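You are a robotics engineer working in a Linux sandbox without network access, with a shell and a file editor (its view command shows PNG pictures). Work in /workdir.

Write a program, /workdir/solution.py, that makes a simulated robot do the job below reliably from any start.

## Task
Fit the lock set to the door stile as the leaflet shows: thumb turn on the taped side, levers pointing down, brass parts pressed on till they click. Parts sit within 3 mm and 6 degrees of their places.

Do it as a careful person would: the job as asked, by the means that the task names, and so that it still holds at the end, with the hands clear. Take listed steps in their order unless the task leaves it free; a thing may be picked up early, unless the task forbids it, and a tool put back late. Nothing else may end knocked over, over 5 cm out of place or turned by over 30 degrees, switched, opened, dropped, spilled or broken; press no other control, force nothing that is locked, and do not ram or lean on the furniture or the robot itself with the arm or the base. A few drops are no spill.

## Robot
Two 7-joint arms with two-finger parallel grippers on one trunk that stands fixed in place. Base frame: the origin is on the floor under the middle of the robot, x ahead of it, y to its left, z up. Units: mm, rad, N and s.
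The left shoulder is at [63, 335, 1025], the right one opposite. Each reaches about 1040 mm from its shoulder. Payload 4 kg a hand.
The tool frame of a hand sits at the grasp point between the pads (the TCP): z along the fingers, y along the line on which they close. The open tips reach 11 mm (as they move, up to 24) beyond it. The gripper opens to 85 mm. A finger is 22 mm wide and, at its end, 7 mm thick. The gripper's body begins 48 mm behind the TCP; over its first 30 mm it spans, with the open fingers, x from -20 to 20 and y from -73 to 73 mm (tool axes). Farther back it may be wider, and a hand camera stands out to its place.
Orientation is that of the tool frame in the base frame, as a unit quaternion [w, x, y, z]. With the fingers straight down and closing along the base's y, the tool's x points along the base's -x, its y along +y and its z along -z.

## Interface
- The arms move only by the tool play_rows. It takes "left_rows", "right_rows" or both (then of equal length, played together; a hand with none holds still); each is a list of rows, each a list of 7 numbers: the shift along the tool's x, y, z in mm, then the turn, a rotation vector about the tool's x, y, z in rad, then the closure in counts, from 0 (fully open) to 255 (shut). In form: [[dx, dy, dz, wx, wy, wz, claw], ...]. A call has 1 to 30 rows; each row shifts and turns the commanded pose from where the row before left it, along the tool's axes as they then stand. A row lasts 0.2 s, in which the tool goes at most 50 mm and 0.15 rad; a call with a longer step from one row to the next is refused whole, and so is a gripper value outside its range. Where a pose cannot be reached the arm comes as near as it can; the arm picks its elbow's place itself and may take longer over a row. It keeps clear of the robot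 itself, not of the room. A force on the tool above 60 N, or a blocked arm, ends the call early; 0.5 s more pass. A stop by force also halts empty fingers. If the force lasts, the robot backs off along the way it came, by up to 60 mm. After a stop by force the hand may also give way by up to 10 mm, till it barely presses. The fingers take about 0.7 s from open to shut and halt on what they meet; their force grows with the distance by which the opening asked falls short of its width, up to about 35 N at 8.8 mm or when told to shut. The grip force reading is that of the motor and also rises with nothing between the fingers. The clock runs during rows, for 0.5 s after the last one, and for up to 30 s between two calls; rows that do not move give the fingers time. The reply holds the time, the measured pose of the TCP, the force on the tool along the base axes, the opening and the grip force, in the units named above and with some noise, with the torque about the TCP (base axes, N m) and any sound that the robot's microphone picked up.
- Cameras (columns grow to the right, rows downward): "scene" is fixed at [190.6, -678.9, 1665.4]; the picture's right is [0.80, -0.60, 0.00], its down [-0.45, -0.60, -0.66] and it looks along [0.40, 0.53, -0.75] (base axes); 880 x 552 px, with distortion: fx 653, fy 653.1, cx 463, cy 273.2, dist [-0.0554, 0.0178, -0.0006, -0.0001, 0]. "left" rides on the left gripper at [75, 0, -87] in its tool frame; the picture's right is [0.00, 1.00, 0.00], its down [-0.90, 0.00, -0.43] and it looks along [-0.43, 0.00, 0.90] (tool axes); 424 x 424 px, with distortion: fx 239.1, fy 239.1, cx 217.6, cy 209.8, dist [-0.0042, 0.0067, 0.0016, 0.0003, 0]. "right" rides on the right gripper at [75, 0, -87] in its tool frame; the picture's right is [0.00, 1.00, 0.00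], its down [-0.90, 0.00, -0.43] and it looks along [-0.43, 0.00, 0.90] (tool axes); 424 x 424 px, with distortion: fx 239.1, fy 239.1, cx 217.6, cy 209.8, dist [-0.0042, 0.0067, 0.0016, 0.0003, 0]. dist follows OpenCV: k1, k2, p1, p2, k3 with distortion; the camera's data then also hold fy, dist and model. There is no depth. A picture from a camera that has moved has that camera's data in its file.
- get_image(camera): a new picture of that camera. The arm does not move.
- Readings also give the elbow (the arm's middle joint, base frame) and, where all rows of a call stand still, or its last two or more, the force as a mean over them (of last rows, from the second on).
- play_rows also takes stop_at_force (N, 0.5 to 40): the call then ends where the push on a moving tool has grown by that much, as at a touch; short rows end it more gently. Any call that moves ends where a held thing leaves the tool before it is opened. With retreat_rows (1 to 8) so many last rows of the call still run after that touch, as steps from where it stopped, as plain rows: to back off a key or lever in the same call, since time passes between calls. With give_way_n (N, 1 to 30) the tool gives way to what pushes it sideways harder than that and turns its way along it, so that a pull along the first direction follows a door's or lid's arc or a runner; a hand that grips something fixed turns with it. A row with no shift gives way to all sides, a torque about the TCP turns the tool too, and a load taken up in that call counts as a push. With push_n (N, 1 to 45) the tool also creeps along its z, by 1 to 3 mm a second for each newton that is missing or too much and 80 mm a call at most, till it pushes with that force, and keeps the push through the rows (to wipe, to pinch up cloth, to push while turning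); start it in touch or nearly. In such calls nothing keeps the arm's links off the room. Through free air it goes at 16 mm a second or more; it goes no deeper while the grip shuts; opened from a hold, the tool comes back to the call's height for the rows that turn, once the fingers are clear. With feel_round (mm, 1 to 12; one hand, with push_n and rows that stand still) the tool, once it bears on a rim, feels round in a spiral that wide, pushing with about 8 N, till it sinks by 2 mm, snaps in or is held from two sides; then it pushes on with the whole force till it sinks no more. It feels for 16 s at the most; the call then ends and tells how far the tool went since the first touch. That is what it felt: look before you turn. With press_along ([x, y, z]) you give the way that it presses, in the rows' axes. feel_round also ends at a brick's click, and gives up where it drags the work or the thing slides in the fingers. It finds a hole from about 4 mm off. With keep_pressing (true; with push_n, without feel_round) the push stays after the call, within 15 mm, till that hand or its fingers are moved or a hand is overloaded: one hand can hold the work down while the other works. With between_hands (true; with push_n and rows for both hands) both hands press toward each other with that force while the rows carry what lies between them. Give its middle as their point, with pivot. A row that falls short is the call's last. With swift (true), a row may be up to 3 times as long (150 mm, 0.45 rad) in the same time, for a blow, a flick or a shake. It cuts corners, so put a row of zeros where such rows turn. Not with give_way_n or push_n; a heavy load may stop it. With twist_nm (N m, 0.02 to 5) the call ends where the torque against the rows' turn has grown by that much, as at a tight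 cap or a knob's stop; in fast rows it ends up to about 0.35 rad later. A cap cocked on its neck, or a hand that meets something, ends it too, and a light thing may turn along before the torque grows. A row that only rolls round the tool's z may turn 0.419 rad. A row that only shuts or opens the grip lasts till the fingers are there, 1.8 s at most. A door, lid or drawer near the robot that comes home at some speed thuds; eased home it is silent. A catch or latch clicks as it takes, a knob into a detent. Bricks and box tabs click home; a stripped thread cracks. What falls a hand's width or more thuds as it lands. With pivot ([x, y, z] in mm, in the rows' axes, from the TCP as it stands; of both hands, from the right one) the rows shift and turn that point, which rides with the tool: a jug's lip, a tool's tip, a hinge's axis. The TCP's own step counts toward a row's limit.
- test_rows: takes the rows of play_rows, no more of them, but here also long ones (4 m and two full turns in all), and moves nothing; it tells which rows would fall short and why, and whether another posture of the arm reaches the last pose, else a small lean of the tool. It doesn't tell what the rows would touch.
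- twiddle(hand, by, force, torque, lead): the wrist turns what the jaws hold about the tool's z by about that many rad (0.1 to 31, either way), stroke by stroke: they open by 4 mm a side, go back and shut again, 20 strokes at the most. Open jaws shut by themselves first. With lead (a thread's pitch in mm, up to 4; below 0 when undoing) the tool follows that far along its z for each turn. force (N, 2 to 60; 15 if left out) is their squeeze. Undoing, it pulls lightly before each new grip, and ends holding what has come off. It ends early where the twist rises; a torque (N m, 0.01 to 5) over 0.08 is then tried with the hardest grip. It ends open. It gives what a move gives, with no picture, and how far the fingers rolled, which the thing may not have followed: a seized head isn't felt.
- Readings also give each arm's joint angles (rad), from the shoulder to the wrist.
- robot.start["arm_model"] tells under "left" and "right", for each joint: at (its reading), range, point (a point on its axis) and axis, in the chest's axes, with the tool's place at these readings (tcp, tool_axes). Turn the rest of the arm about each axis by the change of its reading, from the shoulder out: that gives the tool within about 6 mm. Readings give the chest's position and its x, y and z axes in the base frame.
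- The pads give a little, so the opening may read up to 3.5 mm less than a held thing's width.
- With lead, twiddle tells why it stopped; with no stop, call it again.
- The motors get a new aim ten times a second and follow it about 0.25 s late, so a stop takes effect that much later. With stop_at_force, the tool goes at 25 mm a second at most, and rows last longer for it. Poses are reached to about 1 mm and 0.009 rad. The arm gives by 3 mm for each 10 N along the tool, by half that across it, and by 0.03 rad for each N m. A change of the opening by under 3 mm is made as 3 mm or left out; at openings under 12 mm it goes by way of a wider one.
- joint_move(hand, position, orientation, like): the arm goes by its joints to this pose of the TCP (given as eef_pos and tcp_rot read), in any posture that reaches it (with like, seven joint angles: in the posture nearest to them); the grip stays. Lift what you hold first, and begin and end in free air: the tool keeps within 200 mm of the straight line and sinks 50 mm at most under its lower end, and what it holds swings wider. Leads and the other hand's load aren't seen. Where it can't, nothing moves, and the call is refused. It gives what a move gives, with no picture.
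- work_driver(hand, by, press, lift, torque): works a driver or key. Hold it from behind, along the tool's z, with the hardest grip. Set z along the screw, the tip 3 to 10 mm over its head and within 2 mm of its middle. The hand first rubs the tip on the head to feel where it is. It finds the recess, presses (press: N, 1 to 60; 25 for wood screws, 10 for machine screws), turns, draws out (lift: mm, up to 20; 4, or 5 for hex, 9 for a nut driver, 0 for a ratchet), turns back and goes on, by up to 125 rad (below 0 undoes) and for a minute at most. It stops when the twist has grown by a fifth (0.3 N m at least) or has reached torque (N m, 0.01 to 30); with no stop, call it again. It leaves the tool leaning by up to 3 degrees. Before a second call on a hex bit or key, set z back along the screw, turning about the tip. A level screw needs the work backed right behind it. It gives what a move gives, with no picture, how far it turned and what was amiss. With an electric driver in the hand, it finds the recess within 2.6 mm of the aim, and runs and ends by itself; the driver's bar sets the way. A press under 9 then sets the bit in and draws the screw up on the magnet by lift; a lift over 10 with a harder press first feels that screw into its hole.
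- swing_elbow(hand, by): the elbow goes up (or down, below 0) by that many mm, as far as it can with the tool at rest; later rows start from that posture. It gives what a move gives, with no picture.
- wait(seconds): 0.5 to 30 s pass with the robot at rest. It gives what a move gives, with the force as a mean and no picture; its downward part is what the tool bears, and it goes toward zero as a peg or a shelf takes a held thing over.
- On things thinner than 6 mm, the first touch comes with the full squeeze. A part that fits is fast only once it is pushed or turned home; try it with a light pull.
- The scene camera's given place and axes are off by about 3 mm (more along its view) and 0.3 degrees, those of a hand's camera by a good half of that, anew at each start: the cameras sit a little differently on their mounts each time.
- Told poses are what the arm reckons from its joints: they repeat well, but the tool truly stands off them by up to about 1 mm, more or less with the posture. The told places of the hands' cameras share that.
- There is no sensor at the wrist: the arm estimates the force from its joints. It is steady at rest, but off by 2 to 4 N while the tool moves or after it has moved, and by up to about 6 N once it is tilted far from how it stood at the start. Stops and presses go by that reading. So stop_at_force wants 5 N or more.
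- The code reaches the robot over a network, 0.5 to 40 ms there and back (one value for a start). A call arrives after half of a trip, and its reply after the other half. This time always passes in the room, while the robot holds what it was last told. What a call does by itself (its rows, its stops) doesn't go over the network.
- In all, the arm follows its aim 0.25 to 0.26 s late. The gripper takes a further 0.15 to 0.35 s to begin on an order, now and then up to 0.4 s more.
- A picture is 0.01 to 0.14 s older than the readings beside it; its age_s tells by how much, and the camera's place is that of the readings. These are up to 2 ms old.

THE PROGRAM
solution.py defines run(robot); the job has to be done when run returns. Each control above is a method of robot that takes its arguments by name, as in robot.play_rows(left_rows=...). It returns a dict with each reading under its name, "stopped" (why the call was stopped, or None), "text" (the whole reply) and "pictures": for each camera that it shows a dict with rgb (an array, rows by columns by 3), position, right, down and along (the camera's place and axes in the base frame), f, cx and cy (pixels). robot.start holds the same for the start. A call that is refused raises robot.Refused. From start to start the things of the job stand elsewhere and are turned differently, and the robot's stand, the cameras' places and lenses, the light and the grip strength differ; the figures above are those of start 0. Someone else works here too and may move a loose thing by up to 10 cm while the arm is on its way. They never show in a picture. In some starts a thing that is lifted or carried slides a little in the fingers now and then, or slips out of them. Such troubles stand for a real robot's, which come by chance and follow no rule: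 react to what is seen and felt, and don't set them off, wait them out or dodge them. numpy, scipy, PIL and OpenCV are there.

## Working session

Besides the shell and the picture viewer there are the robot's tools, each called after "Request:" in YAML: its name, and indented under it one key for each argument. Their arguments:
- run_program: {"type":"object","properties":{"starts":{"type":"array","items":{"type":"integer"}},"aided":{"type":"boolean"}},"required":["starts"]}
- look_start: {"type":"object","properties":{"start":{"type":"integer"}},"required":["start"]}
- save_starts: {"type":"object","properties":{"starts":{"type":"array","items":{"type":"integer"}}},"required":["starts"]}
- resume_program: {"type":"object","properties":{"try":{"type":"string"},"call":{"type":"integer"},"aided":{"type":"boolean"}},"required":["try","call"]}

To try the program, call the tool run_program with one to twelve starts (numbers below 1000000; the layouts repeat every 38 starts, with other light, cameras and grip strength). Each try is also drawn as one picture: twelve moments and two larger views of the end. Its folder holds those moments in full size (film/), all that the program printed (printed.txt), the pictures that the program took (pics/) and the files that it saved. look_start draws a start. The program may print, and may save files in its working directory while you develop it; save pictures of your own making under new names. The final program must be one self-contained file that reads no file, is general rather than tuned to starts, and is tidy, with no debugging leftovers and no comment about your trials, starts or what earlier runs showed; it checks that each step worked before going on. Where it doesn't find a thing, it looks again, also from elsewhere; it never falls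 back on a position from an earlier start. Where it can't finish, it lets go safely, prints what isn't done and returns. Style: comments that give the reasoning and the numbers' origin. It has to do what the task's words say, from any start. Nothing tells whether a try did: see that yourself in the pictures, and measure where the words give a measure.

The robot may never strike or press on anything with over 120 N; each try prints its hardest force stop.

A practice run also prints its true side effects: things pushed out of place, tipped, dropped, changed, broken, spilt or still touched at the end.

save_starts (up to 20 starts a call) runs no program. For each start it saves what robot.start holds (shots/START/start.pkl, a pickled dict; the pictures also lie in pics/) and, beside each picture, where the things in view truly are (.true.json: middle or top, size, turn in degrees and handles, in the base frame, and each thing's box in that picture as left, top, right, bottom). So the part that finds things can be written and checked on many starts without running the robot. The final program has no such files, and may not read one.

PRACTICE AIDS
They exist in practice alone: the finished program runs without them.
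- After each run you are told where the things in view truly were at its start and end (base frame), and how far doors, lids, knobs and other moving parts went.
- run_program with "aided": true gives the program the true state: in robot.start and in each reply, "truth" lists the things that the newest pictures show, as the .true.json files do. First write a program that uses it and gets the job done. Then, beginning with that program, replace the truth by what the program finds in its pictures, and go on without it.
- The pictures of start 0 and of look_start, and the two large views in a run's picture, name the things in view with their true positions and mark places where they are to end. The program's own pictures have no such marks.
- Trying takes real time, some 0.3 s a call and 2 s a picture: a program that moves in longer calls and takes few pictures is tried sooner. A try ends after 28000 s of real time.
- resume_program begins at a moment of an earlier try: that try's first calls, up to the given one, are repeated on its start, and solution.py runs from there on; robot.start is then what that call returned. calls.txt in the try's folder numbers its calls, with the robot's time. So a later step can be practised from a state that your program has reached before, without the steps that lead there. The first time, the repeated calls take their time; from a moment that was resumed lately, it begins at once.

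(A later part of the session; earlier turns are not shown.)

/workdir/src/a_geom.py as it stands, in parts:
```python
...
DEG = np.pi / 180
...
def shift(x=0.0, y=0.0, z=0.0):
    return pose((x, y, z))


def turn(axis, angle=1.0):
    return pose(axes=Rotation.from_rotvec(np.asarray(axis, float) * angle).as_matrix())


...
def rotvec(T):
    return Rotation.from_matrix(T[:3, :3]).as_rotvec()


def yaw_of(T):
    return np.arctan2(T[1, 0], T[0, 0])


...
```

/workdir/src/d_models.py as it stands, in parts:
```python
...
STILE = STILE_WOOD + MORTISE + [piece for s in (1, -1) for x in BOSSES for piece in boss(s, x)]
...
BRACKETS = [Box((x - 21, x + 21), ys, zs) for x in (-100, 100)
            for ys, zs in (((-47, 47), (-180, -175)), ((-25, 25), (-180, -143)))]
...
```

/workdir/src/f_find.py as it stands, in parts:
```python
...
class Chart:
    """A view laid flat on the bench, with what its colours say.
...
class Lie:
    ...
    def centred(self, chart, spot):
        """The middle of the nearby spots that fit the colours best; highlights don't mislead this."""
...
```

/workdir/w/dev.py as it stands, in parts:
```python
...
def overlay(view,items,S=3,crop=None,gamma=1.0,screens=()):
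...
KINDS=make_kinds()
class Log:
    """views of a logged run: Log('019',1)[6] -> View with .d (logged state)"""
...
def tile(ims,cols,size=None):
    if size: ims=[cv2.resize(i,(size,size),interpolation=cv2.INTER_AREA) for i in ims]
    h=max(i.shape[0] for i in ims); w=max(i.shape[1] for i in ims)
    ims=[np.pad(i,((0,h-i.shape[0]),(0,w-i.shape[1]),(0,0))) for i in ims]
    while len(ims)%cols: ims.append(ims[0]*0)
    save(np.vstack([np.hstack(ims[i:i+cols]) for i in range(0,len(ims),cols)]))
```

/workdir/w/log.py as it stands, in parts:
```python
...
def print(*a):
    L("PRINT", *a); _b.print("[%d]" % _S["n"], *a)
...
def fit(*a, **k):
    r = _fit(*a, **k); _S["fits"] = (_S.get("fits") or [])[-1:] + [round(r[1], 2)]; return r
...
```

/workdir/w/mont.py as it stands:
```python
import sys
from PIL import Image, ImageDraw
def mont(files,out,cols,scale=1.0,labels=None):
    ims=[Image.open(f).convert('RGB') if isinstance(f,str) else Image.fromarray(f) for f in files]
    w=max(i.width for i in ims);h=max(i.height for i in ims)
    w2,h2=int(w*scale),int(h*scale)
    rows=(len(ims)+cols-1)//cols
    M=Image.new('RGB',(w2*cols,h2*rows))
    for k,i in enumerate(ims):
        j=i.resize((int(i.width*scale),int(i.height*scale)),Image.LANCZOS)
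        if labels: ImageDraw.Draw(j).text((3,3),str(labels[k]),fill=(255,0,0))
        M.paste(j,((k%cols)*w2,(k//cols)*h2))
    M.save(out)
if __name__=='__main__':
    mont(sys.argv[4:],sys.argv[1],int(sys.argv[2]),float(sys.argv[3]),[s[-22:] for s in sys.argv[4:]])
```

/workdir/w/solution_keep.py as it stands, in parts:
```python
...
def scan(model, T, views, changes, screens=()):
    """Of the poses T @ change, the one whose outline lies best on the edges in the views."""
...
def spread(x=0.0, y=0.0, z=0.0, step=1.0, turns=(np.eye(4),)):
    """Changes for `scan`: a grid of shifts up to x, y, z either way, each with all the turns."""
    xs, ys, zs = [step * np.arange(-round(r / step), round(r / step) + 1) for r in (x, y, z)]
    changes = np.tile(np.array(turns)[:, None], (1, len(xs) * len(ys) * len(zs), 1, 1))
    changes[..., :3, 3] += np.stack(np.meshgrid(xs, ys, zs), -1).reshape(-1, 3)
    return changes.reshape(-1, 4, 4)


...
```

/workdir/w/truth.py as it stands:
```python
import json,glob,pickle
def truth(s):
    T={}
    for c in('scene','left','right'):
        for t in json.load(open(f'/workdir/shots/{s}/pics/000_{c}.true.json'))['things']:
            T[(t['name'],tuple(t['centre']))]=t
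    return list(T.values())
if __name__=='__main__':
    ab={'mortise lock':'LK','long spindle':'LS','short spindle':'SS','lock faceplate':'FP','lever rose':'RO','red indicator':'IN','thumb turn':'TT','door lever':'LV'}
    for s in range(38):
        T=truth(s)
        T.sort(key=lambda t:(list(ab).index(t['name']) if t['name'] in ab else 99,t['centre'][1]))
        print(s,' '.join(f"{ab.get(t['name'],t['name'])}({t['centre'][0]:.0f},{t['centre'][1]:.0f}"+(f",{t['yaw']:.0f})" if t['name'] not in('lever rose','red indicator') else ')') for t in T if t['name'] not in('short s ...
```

```bash
cd /workdir; for d in 062_start597 062_start602 062_start604 054_start551 061_start586 061_start589 062_start598 062_start603; do echo == $d; grep -v "sight\|travel" runs/$d/log.txt | awk '/do ======== long|do ======== short/{exit} /DROP|slipped/{f=1} f' | grep "find ->\|pick -> [lr]\|held_pose\|PRINT\|set_down\|hand_over\|insert" | cut -c1-170 | head -22; done
```

```text
== 062_start597
  33   101  PRINT lock: it was dropped on purpose
  40   108  find -> (array([604. , 131.8]), 1, [([602.0, 134.0, 791.0], -90.0, 0)])
  55   136  pick -> left w10 #11
  55   136  insert left w10 #11
  65   148   held_pose pic13 w9.9 off [ 2.5 -0.2 -0.7] [ 0.  -0.1  0. ] [0.72, 0.72] err [-3.3  0.3 -0.9] tilt 0/0
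  70   152   held_pose pic15 w9.9 off [ 2.  -0.3  0.7] [ 0.1 -0.1  0.1] [0.68, 0.68] err [-2.9 -0.1 -1.4] tilt 0/0
== 062_start602
  40    90  PRINT lock: it was dropped on purpose
  43    93  insert left w10 #11
  54   109   held_pose pic13 w9.9 off [-6.7  0.1 10.3] [-0.   8.9 -0. ] [0.15, 0.57] err [-2.2 -0.1  0.7] tilt 9/8
  59   112   held_pose pic15 w9.9 off [-5.2  0.1 10.6] [-0.  12.6 -0. ] [0.52, 0.53] err [-4.   0.1  0.1] tilt 4/4
== 062_start604
  26    74  PRINT lock: it was dropped on purpose
  33    81  find -> (array([631.8, 378.5]), 1, [([633.0, 378.0, 791.0], -84.0, 0)])
  52   115  pick -> left w10 #11
  52   115  insert left w10 #11
  63   130   held_pose pic11 w10.1 off [0.3 0.3 0.7] [-0.   0.1 -0. ] [0.75, 0.75] err [ 1.1 -0.8  0.4] tilt 0/0
  68   134   held_pose pic13 w10.1 off [1.  0.3 1.5] [ 0.   0.1 -0. ] [0.69, 0.69] err [-0.4  0.3  0.2] tilt 0/0
== 054_start551
  50   112  PRINT lock: it slipped out of the fingers
  57   120  find -> (array([451.9, 434.1]), 0, [([450.0, 433.0, 799.0], -63.0, 0)])
  71   146  pick -> left w10 #11
  71   146  insert left w10 #11
  81   161   held_pose pic17 w10.0 off [ 1.9 -0.   0.2] [ 0.  -0.5  0. ] [0.59, 0.59] err [-1.3 -0.1  0.3] tilt 0/0
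  86   164   held_pose pic19 w10.0 off [ 2.1 -0.1  1.1] [ 0.1 -0.1  0.1] [0.51, 0.52] err [-2.7  0.4 -1.5] tilt 0/0
== 061_start586
  30    71  PRINT lock: it slipped out of the fingers
  38    82  find -> (array([656.8, 384.3]), 0, [([655.0, 385.0, 799.0], -63.0, 0)])
  56   113  pick -> left w10 #11
  56   113  insert left w10 #11
  66   125   held_pose pic11 w10.1 off [ 2.2 -0.1  0.3] [ 0.  -0.4  0. ] [0.75, 0.75] err [-2.8 -0.3 -0. ] tilt 0/0
  71   129   held_pose pic13 w10.1 off [ 1.7 -0.2  1.6] [ 0.1 -0.3  0.1] [0.67, 0.67] err [-1.9  0.3 -1.1] tilt 0/0
== 061_start589
  22    60  PRINT lock: it slipped out of the fingers
  30    70  find -> (array([469.1, 448.7]), 0, [([473.0, 447.0, 799.0], -63.0, 0)])
  44    97  pick -> left w10 #11
  44    97  insert left w10 #11
  55   113   held_pose pic11 w10.0 off [-2.   0.2  0.7] [-0.   2.6 -0. ] [0.77, 0.77] err [2.7 0.3 0.8] tilt 3/2
  60   116   held_pose pic13 w10.0 off [-2.2  0.3  1.9] [ 0.   2.7 -0. ] [0.67, 0.67] err [ 2.3  0.2 -0.6] tilt 0/0
== 062_start598
  26    78  PRINT lock: it was dropped on purpose
  33    85  find -> (array([684.6,  99.7]), 2, [([685.0, 100.0, 750.0], -82.0, 87)])
  36    95  PRINT lock: no hand can get at it
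  39   104  find -> (array([685. ,  99.9]), 2, [([685.0, 100.0, 750.0], -82.0, 87)])
  57   140  pick -> left w32 #59
  57   140  set_down 
  86   199  pick -> left w3 #74
  86   199  hand_over 
  92   216   held_pose pic15 w3.1 off [ 1.   0.7 -1.6] [ 0.6 -0.5 -0. ] [0.16, 0.15] err [ 12.9  -1.3 113.1] tilt 60/60
  98   225  PRINT lock: the fingers shut to 0 mm, not to 10
 102   230  hand_over 
 108   255   held_pose pic16 w3.1 off [3.3 1.9 0.9] [ 0.2  0.8 -0.5] [0.14, 0.19] err [ 11.7  -3.4 109.6] tilt 60/60
 122   271  PRINT lock: the fingers shut to 0 mm, not to 10
 126   276  set_down 
 166   387  pick -> left w3 #65
 166   387  hand_over 
 171   400   held_pose pic22 w3.1 off [ 5.4  0.1 -5.1] [ -0.4 -15.4   0. ] [0.17, 0.24] err [-0.  -0.4 16.6] tilt 54/55
 175   407  PRINT lock: the taking hand met something
 179   412  hand_over 
 185   430   held_pose pic23 w3.1 off [ 0.5  0.3 -6.7] [  0.1 -16.1  -0.1] [0.16, 0.25] err [ 5.  -0.2 17.7] tilt 54/55
 189   437  PRINT lock: the taking hand met something
 194   442  set_down 
== 062_start603
  34    80  PRINT lock: it was dropped on purpose
  41    87  find -> (array([631.6,  94.6]), 3, [([629.0, 92.0, 750.0], -113.0, 87)])
  69   157  pick -> left w32 #20
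  69   157  set_down 
 104   257  pick -> left w32 #20
 104   257  set_down 
 132   328  pick -> right w22 #17
 132   328  hand_over 
 138   342   held_pose pic18 w22.0 off [0.1 0.5 2.6] [0.3 1.9 0.3] [0.43, 0.36] err [-9.2 -2.1 25.8] tilt 13/40
 152   359  PRINT lock: the fingers shut to 0 mm, not to 10
 164   379  find -> (array([522.1,  67.6]), 2, [([523.0, 70.0, 761.0], 140.0, 84)])
 194   447  pick -> right w3 #67
 194   447  hand_over 
 199   456   held_pose pic24 w3.2 off [-0.1  0.3 -2.3] [-0.4 -0.8  0.3] [0.11, 0.14] err [-3.3 -0.9 49.6] tilt 57/57
 208   468  PRINT lock: the fingers shut to 0 mm, not to 10
 212   473  hand_over 
 218   483   held_pose pic25 w3.2 off [-2.   2.4 -2. ] [-0.1 -0.1 -0. ] [0.08, 0.12] err [-2.4 -2.7 53.6] tilt 57/57
 232   499  PRINT lock: the fingers shut to 0 mm, not to 10
 236   504  set_down 
 268   563  pick -> right w22 #55
 268   563  hand_over 
 273   571   held_pose pic29 w22.0 off [-0.2  2.4  0.7] [-0.9  1.1  0. ] [0.34, 0.38] err [ 7.  -1.9 30.5] tilt 16/37
```

```bash
cd /workdir; sed -n 1,135p src/d_models.py | grep -n -i -A22 "^LOCK\|^HOLDER" | head -70
```

```text
110:HOLDER = [Box((-75, 75), (8 * s, 30 * s), (0, 40)) for s in (1, -1)]
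111-
112-# Lock and faceplate: origin in the middle of the plate's top, x toward the dead bolt.
113:LOCK = [Box((-89.5, 89.5), (-11.8, 11.8), (-3, 0)), Box((22.8, 54.8), (-4.8, 4.8), (0, 20)),
114-        window((-49.5, -27.5), (-6, 6), 0), Box((-49.5, -27.5), (-6, 6), (0, 5), drawn=False),
115-        Box((-61, 61), (-7, 7), (-81, -3))]
116-HUBS = [Path(*[(x + half * i, 7 * side, BOSS_Z + 3 + half * j) for i, j in ((1, 1), (1, -1), (-1, -1), (-1, 1), (1, 1))])
117-        for x, half in ((LEVER_X, 4.5), (TURN_X, 3.5)) for side in (1, -1)]
118-FACEPLATE = [Box((-89.5, 89.5), (-12, 12), (-3, 0)),
119-             window((-50.2, -27.3), (-6.4, 6.4), 0), window((22.4, 55.5), (-5.1, 5.1), 0)]
120-
121-# Spindles: origin in the middle, z along them.
122-LONG_SPINDLE = [Box((-4, 4), (-4, 4), (-52.5, 52.5))]
123-SHORT_SPINDLE = [Box((-3, 3), (-3, 3), (-36.5, 36.5))]
124-
125-# Parts for the faces: origin in the middle of the back, z outward, x up once they are fitted.
126-ROSE = [Rod((0, 0, 0), (0, 0, 9.4), 25.1), Ring((0, 0, 10), Z, 6.3)]
127-INDICATOR = [Rod((0, 0, 0), (0, 0, 9.2), 20.1), Rod((0, 0, 9), (0, 0, 20.6), 11.8, rims=(1,)),
128-             Ring((0, 0, 21), Z, 9.3)]
129-THUMB_TURN = [Rod((0, 0, 0), (0, 0, 9.2), 20.1), Rod((0, 0, 9), (0, 0, 19.6), 8.8, rims=(1,)),
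130-              Box((-14.7, 14.7), (-3.8, 3.8), (19.6, 36.3))]
131-NECK = 48.2  # from the lever's socket to the axis of its handle
132-LEVER = [Rod((0, 0, 0), (0, 0, 38), 9.4, rims=(0,)), Rod((-11, 0, NECK), (-100, 0, NECK), 9.4, rims=(1,)),
133-         Rod((0, 0, 36), (-13, 0, NECK + 1), 9.4, drawn=False)]
134-
135-
```

```bash
cd /workdir; grep -v "sight\|travel" runs/062_start596/log.txt | cut -c1-190 | awk '/survey/{print} /do ======== faceplate/{f=1} f' | head -36; echo; grep -v "sight" runs/062_start601/log.txt | cut -c1-190 | awk '/do ======== left rose/{f=1} f' | head -70
```

```text
   7    18 survey -> [619.5 -51.3 920.5] [ 0.1  0.  -0. ] leaflet [ 854.8 -286.3] lock[510.7 272.2] long spindle[ 528.8 -392.2] short spindle[ 476.7 -362. ] faceplate[ 580.2 -422.4] indicato
 227   402 do ======== faceplate cpu 55
 227   402  pick 
 227   402   pick -> 0.6 right #5 z[ 0.1  0.2 -1. ]
 233   415   refresh -> ('pic33', (array([ 580.1, -422.6,  740.3]), 59), [([581.0, -423.0, 761.0], -31.0, 0)])
 237   420   refresh -> ('pic34', (array([ 579.4, -424.5,  740.4]), 59), [([581.0, -423.0, 761.0], -31.0, 0)])
 239   425   creep -> False right at [ 599.8 -390.1  783. ] F[ 2.7  1.1 -1.3] w36.1
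 250   435   grasp -> width 24.0 F[-0.2 -0.8  0.1] off [0.5 0.  0.3] [ 0.  -0.2  0. ]
 252   438  pick -> right w24 #5
 252   438  insert right w24 #5
 253   443    DROP at [ 56.1 -93.4  57.8]
 254   444    # right play_rows thud None
 256   446  PRINT faceplate: it was dropped on purpose
 256   446  recover 
 259   449  find [ 675.6 -144.7  978.2]
 266   465  find -> (array([ 679.2, -200.1]), 1, [([677.0, -199.0, 748.0], 40.0, 149)])
 266   465  pick 
 266   465   pick -> None
 266   465  PRINT faceplate: no hand can get at it
 266   465  recover 
 267   469  find [ 679.2 -200.1  740.1]
 313   586  find -> (array([ 677.3, -197.8]), 1, [([677.0, -199.0, 748.0], 40.0, 149)])
 313   586  pick 
 313   586   pick -> None
 313   586  PRINT faceplate: no hand can get at it
 313   586  recover 
 314   589  find [ 677.3 -197.8  740.1]
 360   701  find -> (array([ 677.1, -198. ]), 1, [([677.0, -199.0, 748.0], 40.0, 149)])
 360   701  pick 
 360   701   pick -> None
 360   701  PRINT faceplate: no hand can get at it
 360   701  recover 
 361   704  find [ 677.1 -198.   740.1]
 407   810  find -> (array([ 677.2, -198. ]), 1, [([677.0, -199.0, 748.0], 40.0, 149)])
 407   810  pick 
 407   810   pick -> None

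 542   894 do ======== left rose cpu 101
 542   894  pick 
 542   894   pick -> 0.7 left #3 z[-0.2 -0.  -1. ]
 544   902   travel -> right [ 380. -390. 1150.] q[-1.4  0.2 -1.5  1.5  0.2  1.6  2.6]
 546   905   travel -> left [472. 256. 882.] q[-0.2  0.7 -0.5  1.6  0.3  1.2 -0.4]
 548   906   refresh -> ('pic73', (array([451.2, 259.5, 739.5]), 10), [([450.0, 260.0, 745.0], -31.0, 0), ([531.0, 73.0, 863.0], 0.0, 90)])
 552   910   refresh -> ('pic74', None, [([387.0, 183.0, 745.0], -23.0, 0), ([531.0, 73.0, 863.0], 0.0, 90)])
 552   910  PRINT left rose: it isn't where it was seen
 552   910  recover 
 555   914  find [451.2 259.5 739.5]
 557   918   travel -> left [ 402.  260. 1056.] q[ 0.3 -0.1  0.   2.   0.1  1.  -0.3]
 559   919  find -> (array([390. , 182.9]), 0, [([387.0, 183.0, 745.0], -23.0, 0), ([531.0, 73.0, 863.0], 0.0, 90)])
 559   919  pick 
 559   919   pick -> 0.7 left #4 z[-0.1 -0.2 -1. ]
 560   923   travel -> left [407. 203. 882.] q[ 0.2  0.4  0.   1.9 -0.2  0.9 -0.9]
 562   924   refresh -> ('pic76', (array([389.2, 183.6, 739.6]), -15), [([387.0, 183.0, 745.0], -23.0, 0), ([531.0, 73.0, 863.0], 0.0, 90)])
 566   928   refresh -> ('pic77', (array([389.5, 183.8, 740.1]), -15), [([387.0, 183.0, 745.0], -23.0, 0), ([531.0, 73.0, 863.0], 0.0, 90)])
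 568   933   creep -> False left at [390.5 184.6 764.3] F[ 1.9  1.1 -0.9] w62.5
 579   944   grasp -> width 49.5 F[ 0.5  0.3 -0.4] off [-0.5  0.  -0.5] [ 0. -0.  0.]
 581   948  pick -> left w50 #4
 581   948  insert left w50 #4
 582   951    DROP at [-116.6  149.4  -50.9]
 583   952    # left play_rows thud None
 585   954  PRINT left rose: it was dropped on purpose
 585   954  recover 
 588   957  find [453.2 250.1 870.4]
 590   961   travel -> left [ 404.  251. 1056.] q[ 0.3 -0.1  0.   1.9  0.1  1.  -0.3]
 592   962  find -> (array([472.3, 207.4]), 0, [([470.0, 207.0, 745.0], -48.0, 0), ([531.0, 73.0, 863.0], 0.0, 90)])
 592   962  pick 
 592   962   pick -> 0.7 left #4 z[ 0.2 -0.  -1. ]
 593   970   travel -> left [446. 207. 882.] q[-0.5  0.7 -1.2  2.1  1.   0.9  1.8]
 595   971   refresh -> ('pic79', (array([467.9, 208.1, 740.5]), 10), [([470.0, 207.0, 745.0], -48.0, 0), ([531.0, 73.0, 863.0], 0.0, 90)])
 599   976   refresh -> ('pic80', (array([467.6, 208.3, 740.7]), 10), [([470.0, 207.0, 745.0], -48.0, 0), ([531.0, 73.0, 863.0], 0.0, 90)])
 601   981   creep -> False left at [466.4 208.3 764.6] F[ 2.1  0.7 -2.2] w62.5
 604   984   grasp -> width 49.3 F[ 0.2  0.9 -1. ] off [-0.   0.  -0.1] [0. 0. 0.]
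 606   987  pick -> left w50 #4
 606   987  insert left w50 #4
 608   992    # left joint_move None stopped (left hand): the held thing left the tool; the commanded pose is now the measured one
 608   992  PRINT left rose: it slipped out of the fingers
 608   992  recover 
 611   995  find [513.1 221.8 856.7]
 613   999   travel -> left [ 514.  271. 1056.] q[-0.7  0.6 -1.2  1.4  0.3  1.4  1.2]
 615  1000  find -> (array([534.3, 213.4]), 0, [([534.0, 214.0, 755.0], -166.0, 154), ([531.0, 73.0, 863.0], 0.0, 90)])
 615  1000  pick 
 615  1000   pick -> 0.7 left #4 z[ 0.2 -0.  -1. ]
 616  1005   travel -> left [509. 218. 882.] q[-0.5  0.7 -1.1  1.9  1.   0.9  2.2]
 618  1006   refresh -> ('pic82', (array([536.7, 214. , 740.1]), 10), [([534.0, 214.0, 755.0], -166.0, 154), ([531.0, 73.0, 863.0], 0.0, 90)])
 622  1011   refresh -> ('pic83', (array([538. , 213.9, 740.3]), 20), [([534.0, 214.0, 755.0], -166.0, 154), ([531.0, 73.0, 863.0], 0.0, 90)])
 624  1016   creep -> False left at [537.6 214.3 764.3] F[ 2.4  0.2 -1.6] w62.0
 627  1019   grasp -> width 49.9 F[0.7 0.4 0. ] off [ 0.1  0.  -0.6] [0.  0.1 0. ]
 629  1023  pick -> left w50 #4
 629  1023  insert left w50 #4
 631  1028   travel -> left [531. 239. 865.] q[-1.   1.4 -1.   1.6 -0.2  1.   2. ]
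 638  1040   travel -> right [419. 169. 932.] q[ 0.9  0.9 -0.8  1.7  1.7  1.5  2.4]
 643  1042   held_pose pic86 w48.8 off [ 5.6 -0.  -7.8] [ -0.  -15.5   0. ] [0.3, 0.42] err [ 0.8  0.3 -2.3] tilt 116/74
 648  1046   held_pose pic88 w48.8 off [ 11.6  -0.  -11.1] [ -0.  -29.9  -0. ] [0.47, 0.54] err [-0.6  1.1  2.7] tilt 100/76
 648  1046  PRINT left rose: it has slid too far in the fingers
 648  1046  recover 
 651  1050  insert left w50 #4
 654  1058   travel -> right [ 380. -390. 1150.] q[-1.4  0.2 -1.5  1.5  0.2  1.6  2.5]
 654  1058  PRINT left rose: the left arm can't reach [531. 225. 858.]
 654  1058  recover 
 656  1060  insert left w50 #4
 656  1060  PRINT left rose: the left arm can't reach [531. 225. 858.]
 656  1060  recover 
 658  1062  insert left w50 #4
 658  1062  PRINT left rose: the left arm can't reach [531. 225. 858.]
 658  1062  recover 
 660  1064  insert left w50 #4
 660  1064  PRINT left rose: the left arm can't reach [531. 225. 858.]
```

```bash
cd /workdir; cat w/cov.py; cat w/mkvar.py | head -40; sed -n 1,60p src/d_models.py
```

```text
# how often a fallen part can be taken up: cov.py title samples
from dev import *
import p1,time,collections
title,N=sys.argv[1],int(sys.argv[2]); rng=np.random.default_rng(1); res=collections.Counter(); bad=[]; t0=time.time()
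for st in rng.choice(38,N//6,replace=N//6>38):
    job=p1.layout(int(st)); b=job.bench; b.taped=-1; job.share_out()
    for step,part in job.parts.items():
        if step.title==title: break
        b.forget(part); b.fix(part,step.place)
    pl=Planner(b,part,step.place); b.forget(part); n=0
    while n<6:
        lies=[l for l in part.kind.lies+part.kind.falls if not l.stand]
        if step.kind=='lock': lies=lies[1:]
        lie=lies[rng.integers(len(lies))]
        side=step.side or rng.choice([1,1,-1]); x,y=rng.normal(0,80),side*abs(rng.normal(100,70))
        spot=shift(b.stile[0,3]+x,b.stile[1,3]+y,740)@turn(Z,rng.uniform(0,7)); balls=placed(spot@lie.T,part.kind.balls)
        if b.room.gap(balls,skip=[part,'bench'])<-2 or not on_bench(b.stile,balls[:,:3],0).all(): continue
        n+=1; b.lay(part,lie,spot); p=pl.pick(part.at)
        k='none' if p is None else 'relay' if p[0]>=RELAY else 'hand' if (p[1],p[2]) not in pl.finals else 'direct'; res[k]+=1
        if p is None: bad.append((int(b.stile[0,3]),int(x),int(y),int(yaw_of(spot)/DEG),(part.kind.lies+part.kind.falls).index(lie)))
        b.forget(part)
print(title,dict(res),'%.0fs'%(time.time()-t0),bad[:24])
# mkvar.py RUN START CALL STEPINDEX 'extra code' : var.py that rebuilds the job's state as of the last view before CALL
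import sys,pickle,numpy as np
run,st,call,idx=sys.argv[1],sys.argv[2],int(sys.argv[3]),int(sys.argv[4]); extra=sys.argv[5] if len(sys.argv)>5 else ''
V=pickle.load(open(f'/workdir/runs/{run}_start{st}/views.pkl','rb'))
after=[v for v in V if v['n']>call][0]
mounts={v['arm']:(np.linalg.inv(v['tool'])@v['frame']).tolist() for v in V}
S=pickle.load(open('/workdir/shots/0/start.pkl','rb'))
parts=[(n,None if a is None else a.tolist(),None if p is None else p.tolist()) for n,a,h,p in after['parts']]
open('var.py','w').write(f'''
def _run(robot):
    robot.start.setdefault("arm_model", {S["arm_model"]!r})
    job = Job(robot); b = job.bench; b.stile = np.array({after["stile"].tolist()})
    for arm in job.rig.arms:
        arm.mount = np.array({mounts}[arm.name]); arm.told_mount = inv(arm.at) @ View(job.rig.picture(arm.name)).frame
        arm.claw = 254 if arm.width < 1 else int(round(255 * (1 - arm.width / OPEN)))
    b.room.put("fixed", STILE + BRACKETS + WALLS, b.stile)
    b.room.put("bench", [Box((-2000, 2000), (-2000, 2000), (0, BENCH_Z))], np.eye(4))
    b.room.top = apply(b.stile, (BENCH.low + BENCH.high) / 2)[:2], (BENCH.high - BENCH.low)[:2] / 2
    for part, (n, at, place) in zip(b.parts, {parts}):
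        if place is not None: b.fix(part, np.array(place))
        elif at is not None: lie = min(part.kind.lies + part.kind.falls, key=lambda l: np.linalg.norm((np.array(at) @ inv(l.T))[2] - (0, 0, 100 * 0.01, BENCH_Z))); b.lay(part, lie, np.array(at) @ inv(lie.T))
    b.taped = -1; job.share_out(); STEPS = list(job.parts)
    for step in STEPS[:{idx}]: job.parts[step].done = True
    step = STEPS[{idx}]; part = job.parts[step]
    {extra}
    job.do(step); print(part.done, part.clicked); job.finish()
''')
# ---------------------------------------------------------------------------
# What the things look like.  Sizes were measured in calibrated pictures.
# ---------------------------------------------------------------------------

BENCH_Z, STILE_TOP = 740.0, 920.0

# The hand camera in the tool frame, as specified; the real one sits 1 to 2 mm off.
MOUNT = aim((75.0, 0.0, -87.4), (-0.4301, 0.0, 0.9028), Y)

# Edges of one open finger and of the palm (tool frame), on which the camera is calibrated.
HAND_EDGES = [
    [(-10.84, 42.72, 5.92), (-10.71, 42.61, -24.88)], [(6.69, 42.76, 11.64), (-5.17, 42.65, 11.40)],
    [(11.28, 48.15, 7.95), (11.09, 41.88, 7.81)], [(10.92, 44.25, 6.15), (11.11, 44.11, -24.97)],
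    [(11.08, 49.31, -1.50), (11.14, 49.21, -24.96)], [(11.12, 48.52, -26.05), (11.13, 44.20, -26.05)],
    [(17.60, 30.02, -48.12), (17.60, 20.65, -59.07)], [(11.56, 14.64, -48.88), (11.55, 7.81, -48.87)],
    [(11.09, 6.95, -48.82), (11.07, 0.44, -50.57)], [(11.10, 15.17, -49.10), (11.10, 15.17, -51.14)]]
OPEN_HAND = [Path(*np.multiply(edge, (1, side, 1))) for edge in HAND_EDGES for side in (1, -1)]


def tip_reach(width):
    """How far the finger tips stand beyond the TCP: they swing on 57 mm links, from 11 to 24 mm."""
    return np.sqrt(57.15 ** 2 - (width / 2 - 4.9) ** 2) - 32.6


def hand_shape(width):
    """What the gripper hides from a camera at an opening."""
    half, tip = width / 2, tip_reach(width)
    parts = [Box((-12, 12), (-16, 16), (-90, -48)), Box((-15, 15), (-40, 40), (-90, -53))]
    for side in (1, -1):
        knuckle = np.array([0, side * (half + 7.8), tip - 44])
        link = aim(knuckle, (0, side * 12.7, -77) - knuckle, X)
        parts += [Box((-11, 11), (side * half, side * (half + 7)), (tip - 38, tip)),
                  Box((-8, 8), (side * (half + 6), side * (half + 14)), (tip - 38, tip - 5)),
                  Box((-18, 18), (-7, 7), (-7, 57), link),
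                  Box((-14, 14), (side * (half + 10), side * 75), (-90, tip - 36))]
    return parts


# What else of a hand stands in the way of the other hand's camera: its body, camera and module.
HAND_BODY = [Rod((0, 0, -75), (0, 0, -330), 42), Box((-57, 97), (-23, 23), (-120, -80)),
             Box((0, 80), (-55, 55), (-170, -140))]
WRIST_BALLS = np.array([(0, 0, -230, 39), (0, 0, -265, 39)], float)


def finger_balls(width):
    """The fingers as balls (x, y, z, radius in the tool frame), for keeping clear."""
    half, tip, balls = width / 2, tip_reach(width), []
    for side in (1, -1):
        balls += [(x, side * (half + 3.5), tip - z, 3.5) for x in (-7.5, 0, 7.5) for z in (3.5, 12, 22, 34)]
        balls += [(0, side * (half + 7), tip - z, 8) for z in (13, 24, 34)]
    return np.array(balls, float)


def palm_balls(width):
    """The rest of the hand: knuckles, body, camera and wrist."""
    half, tip = width / 2, tip_reach(width)
    balls = [(0, 0, z, 39) for z in (-125, -160, -195)] + [(80, 0, -98, 22), (-43, 0, -102, 23), (0, 0, -68, 20)]
    for side in (1, -1):
        balls += [(x, side * (half + y), tip - 47, 9) for x in (-9, 9) for y in (8, 23)]
        balls += [(0, side * 58, -68 - 0.2 * width, 14), (0, side * 28, -80, 20), (57, side * 30, -158, 26)]
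```

```bash
cd /workdir/w; cat > q1.py <<'E'
from dev import *
ims=[]
K=KINDS['lock']
for st,idx,li,guess in ((598,(7,11,12,14),2,None),(603,(7,8,10,14),3,None)):
    L=Log('062',st)
    for i in idx:
        v=L[i]; t=[q for q in v.d['truth'] if q['name']=='mortise lock'][0]
        ch=Chart(v,v.d['stile'],[(STILE+BRACKETS,v.d['stile'])]); lie=(K.lies+K.falls)[li]
        spot=shift(*t['centre'][:2],740)@turn(Z,(t['yaw']+90)*DEG)
        spot=lie.centred(ch,spot)
        T=scan(lie.model,spot,[v],spread(2,2,0,1.0,[turn(Z,a*DEG) for a in (0,-1,1)]),ch.screens); out=[]
        for askew in (0.1,6):
            r=fit(lie.model,T,[v],(2,2,max(askew,.7),askew,askew,5),max(askew,3.),ch.screens); out.append(r)
        print(st,i,t['centre'],t['yaw'],[(r[0][:3,3].round(1).tolist(),(rotvec(r[0]@turn(Z,-yaw_of(r[0])))/DEG).round(1).tolist(),round(r[1],2)) for r in out])
        ims.append(overlay(v,[(lie.model,out[0][0])],S=1))
tile(ims,4)
E
OMP_NUM_THREADS=1 python q1.py
```

```text
598 7 [685.0, 100.0, 750.0] -82.0 [([684.3, 100.2, 739.6], [-0.0, 0.0, 0.0], 0.35), ([682.9, 101.1, 735.5], [-1.5, 4.9, 0.0], 0.51)]
598 11 [610.0, 146.0, 750.0] -60.0 [([610.9, 144.1, 742.4], [0.0, 0.0, 0.0], 0.62), ([611.0, 144.1, 743.0], [0.2, -0.3, 0.0], 0.62)]
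598 12 [610.0, 146.0, 750.0] -60.0 [([611.0, 144.2, 741.9], [-0.0, -0.0, -0.0], 0.76), ([608.0, 145.3, 736.5], [0.2, -0.1, 0.0], 0.78)]
598 14 [610.0, 146.0, 750.0] -60.0 [([610.7, 147.5, 739.8], [-0.0, -0.0, 0.0], 0.78), ([611.1, 146.8, 737.9], [-1.5, -0.8, 0.0], 0.83)]
603 7 [629.0, 92.0, 750.0] -113.0 [([633.0, 91.5, 740.0], [-0.0, 0.0, 0.0], 0.63), ([633.0, 91.9, 737.9], [-1.3, -3.3, 0.0], 0.67)]
603 8 [629.0, 92.0, 750.0] -113.0 [([632.5, 93.1, 740.8], [0.0, 0.1, 0.0], 0.34), ([630.5, 93.0, 737.2], [2.1, 2.3, -0.0], 0.56)]
603 10 [629.0, 92.0, 750.0] -113.0 [([631.5, 93.2, 740.0], [-0.0, 0.0, 0.0], 0.59), ([630.5, 91.1, 746.3], [-6.4, 1.3, -0.1], 0.64)]
603 14 [507.0, 39.0, 750.0] 60.0 [([506.5, 39.2, 739.5], [0.0, -0.0, 0.0], 0.62), ([508.7, 41.2, 747.6], [8.4, -3.1, -0.1], 0.74)]
```

View /workdir/w/m.png

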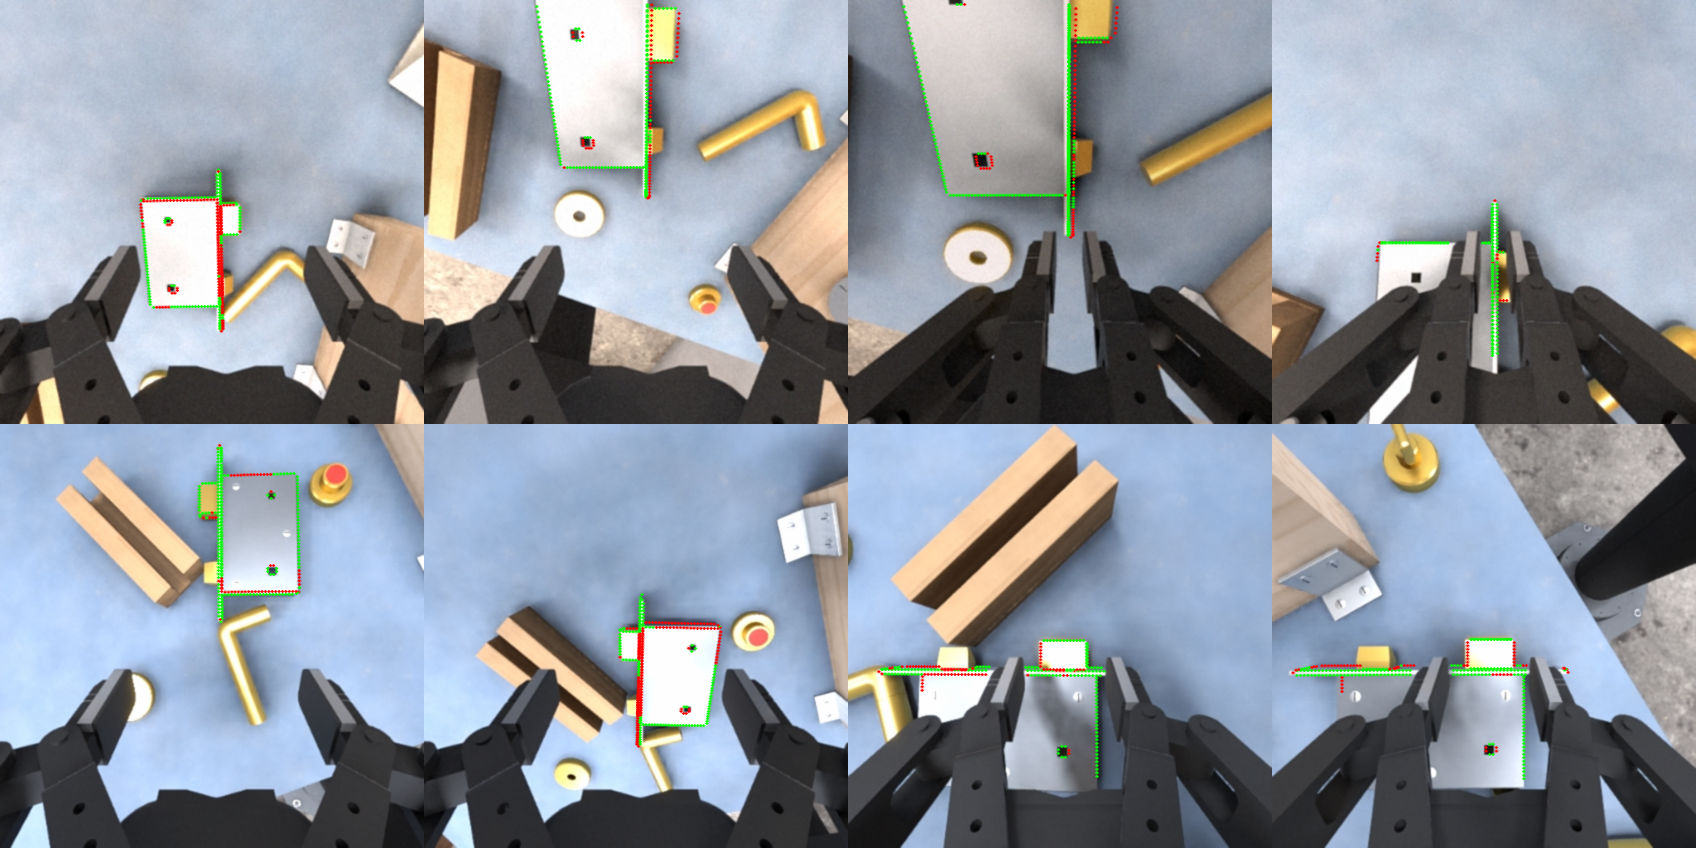

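```bash
cd /workdir; awk '$1>=613 && $1<=730' runs/062_start602/log.txt | grep -v "travel" | grep -v "sight [lrtfs]" | awk '!/sight/ || $NF>0.3' | cut -c1-170 | head -60
```

```text
 613  1250   sight indicator 1 [672.1 104.4] 0.66
 613  1250   sight indicator 1 [759.1 -86.6] 0.46
 613  1250   sight indicator 2 [675.8  98.5] 0.37
 613  1250   sight indicator 2 [468.4 307.8] 0.37
 613  1250   sight indicator 2 [752.1 -86.2] 0.45
 616  1254   sight indicator 1 [673.  103.3] 0.66
 616  1254   sight indicator 1 [469.9 317.2] 0.43
 616  1254   sight indicator 2 [676.  111.6] 0.75
 616  1254   sight indicator 2 [473.2 313.6] 0.44
 619  1260   sight indicator 1 [674.3 104.9] 0.60
 619  1260   sight indicator 1 [765.  -79.6] 0.34
 619  1260   sight indicator 2 [680.1 108.8] 0.55
 622  1264   sight indicator 1 [670.6 103.7] 0.70
 622  1264   sight indicator 2 [673.4  97.5] 0.45
 622  1264   sight indicator 2 [546.2 275.1] 0.33
 622  1264   sight indicator 2 [469.8 309.9] 0.35
 625  1271   sight indicator 1 [755.5 -92.3] 0.38
 625  1271   sight indicator 2 [749.5 -87.5] 0.34
 628  1276   sight indicator 1 [786.1 184. ] 0.38
 628  1276   sight indicator 1 [458.2 300.9] 0.36
 628  1276   sight indicator 2 [541.4 269.5] 0.34
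 628  1276   sight indicator 2 [455.3 296.9] 0.37
 632  1292   sight indicator 2 [450.5 297.3] 0.34
 635  1300   sight indicator 1 [750.9 -88.3] 0.33
 635  1300   sight indicator 2 [742.9 -88.3] 0.33
 638  1307   sight indicator 1 [672.5 113.4] 0.50
 638  1307   sight indicator 2 [675.5 116.9] 0.44
 641  1313   sight indicator 1 [664.1 118.2] 0.43
 641  1313   sight indicator 2 [660.1 117.9] 0.36
 641  1313   sight indicator 2 [454.6 337.4] 0.38
 641  1313   sight indicator 2 [540.7 271.4] 0.31
 641  1313   sight indicator 2 [609.2 272.7] 0.38
 644  1320   sight indicator 1 [ 759.  -106.3] 0.67
 644  1320   sight indicator 2 [ 761.4 -113.2] 0.65
 647  1325   sight indicator 1 [ 754.2 -107.3] 0.44
 650  1332   sight indicator 1 [671.  105.2] 0.65
 650  1332   sight indicator 1 [758.  -85.5] 0.49
 650  1332   sight indicator 2 [670.7 111.6] 0.42
 650  1332   sight indicator 2 [752.3 -83.9] 0.40
 650  1332   sight indicator 2 [547.2 276.2] 0.31
 650  1332  find -> (array([671. , 105.2]), 1, [([670.0, 107.0, 750.0], 163.0, 180)])
 650  1332  pick 
 650  1332   pick -> 12.5 right #41 z[ 0.6 -0.4 -0.7]
 655  1350    sight indicator 1 [657.7 116.4] 0.38
 655  1350   refresh -> ('pic136', (array([657.7, 116.4, 739.6]), 10), [([670.0, 107.0, 750.0], 163.0, 180)])
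 655  1350  pick -> -
 655  1350  pick 
 655  1350   pick -> 11.9 right #41 z[ 0.7 -0.2 -0.7]
 658  1354    sight indicator 1 [653.7 113.7] 0.34
 658  1354    sight indicator 1 [653.7 113.6] 0.36
 658  1354   refresh -> ('pic137', (array([653.7, 113.6, 739.7]), 10), [([670.0, 107.0, 750.0], 163.0, 180)])
 658  1354  pick -> -
 658  1354  pick 
 658  1354   pick -> 16.6 left #40 z[ 0.5 -0.5 -0.7]
 664  1374    sight indicator 1 [667.8 108.2] 0.38
 664  1374    sight indicator 1 [670.7 104.3] 0.62
 664  1374    sight indicator 2 [662.1 104.4] 0.55
 664  1374    sight indicator 2 [776.8 189.4] 0.35
 664  1374   refresh -> ('pic138', (array([670.7, 104.3, 740. ]), 10), [([670.0, 107.0, 750.0], 163.0, 180)])
 668  1379    sight indicator 1 [673.2 105.8] 0.60
```

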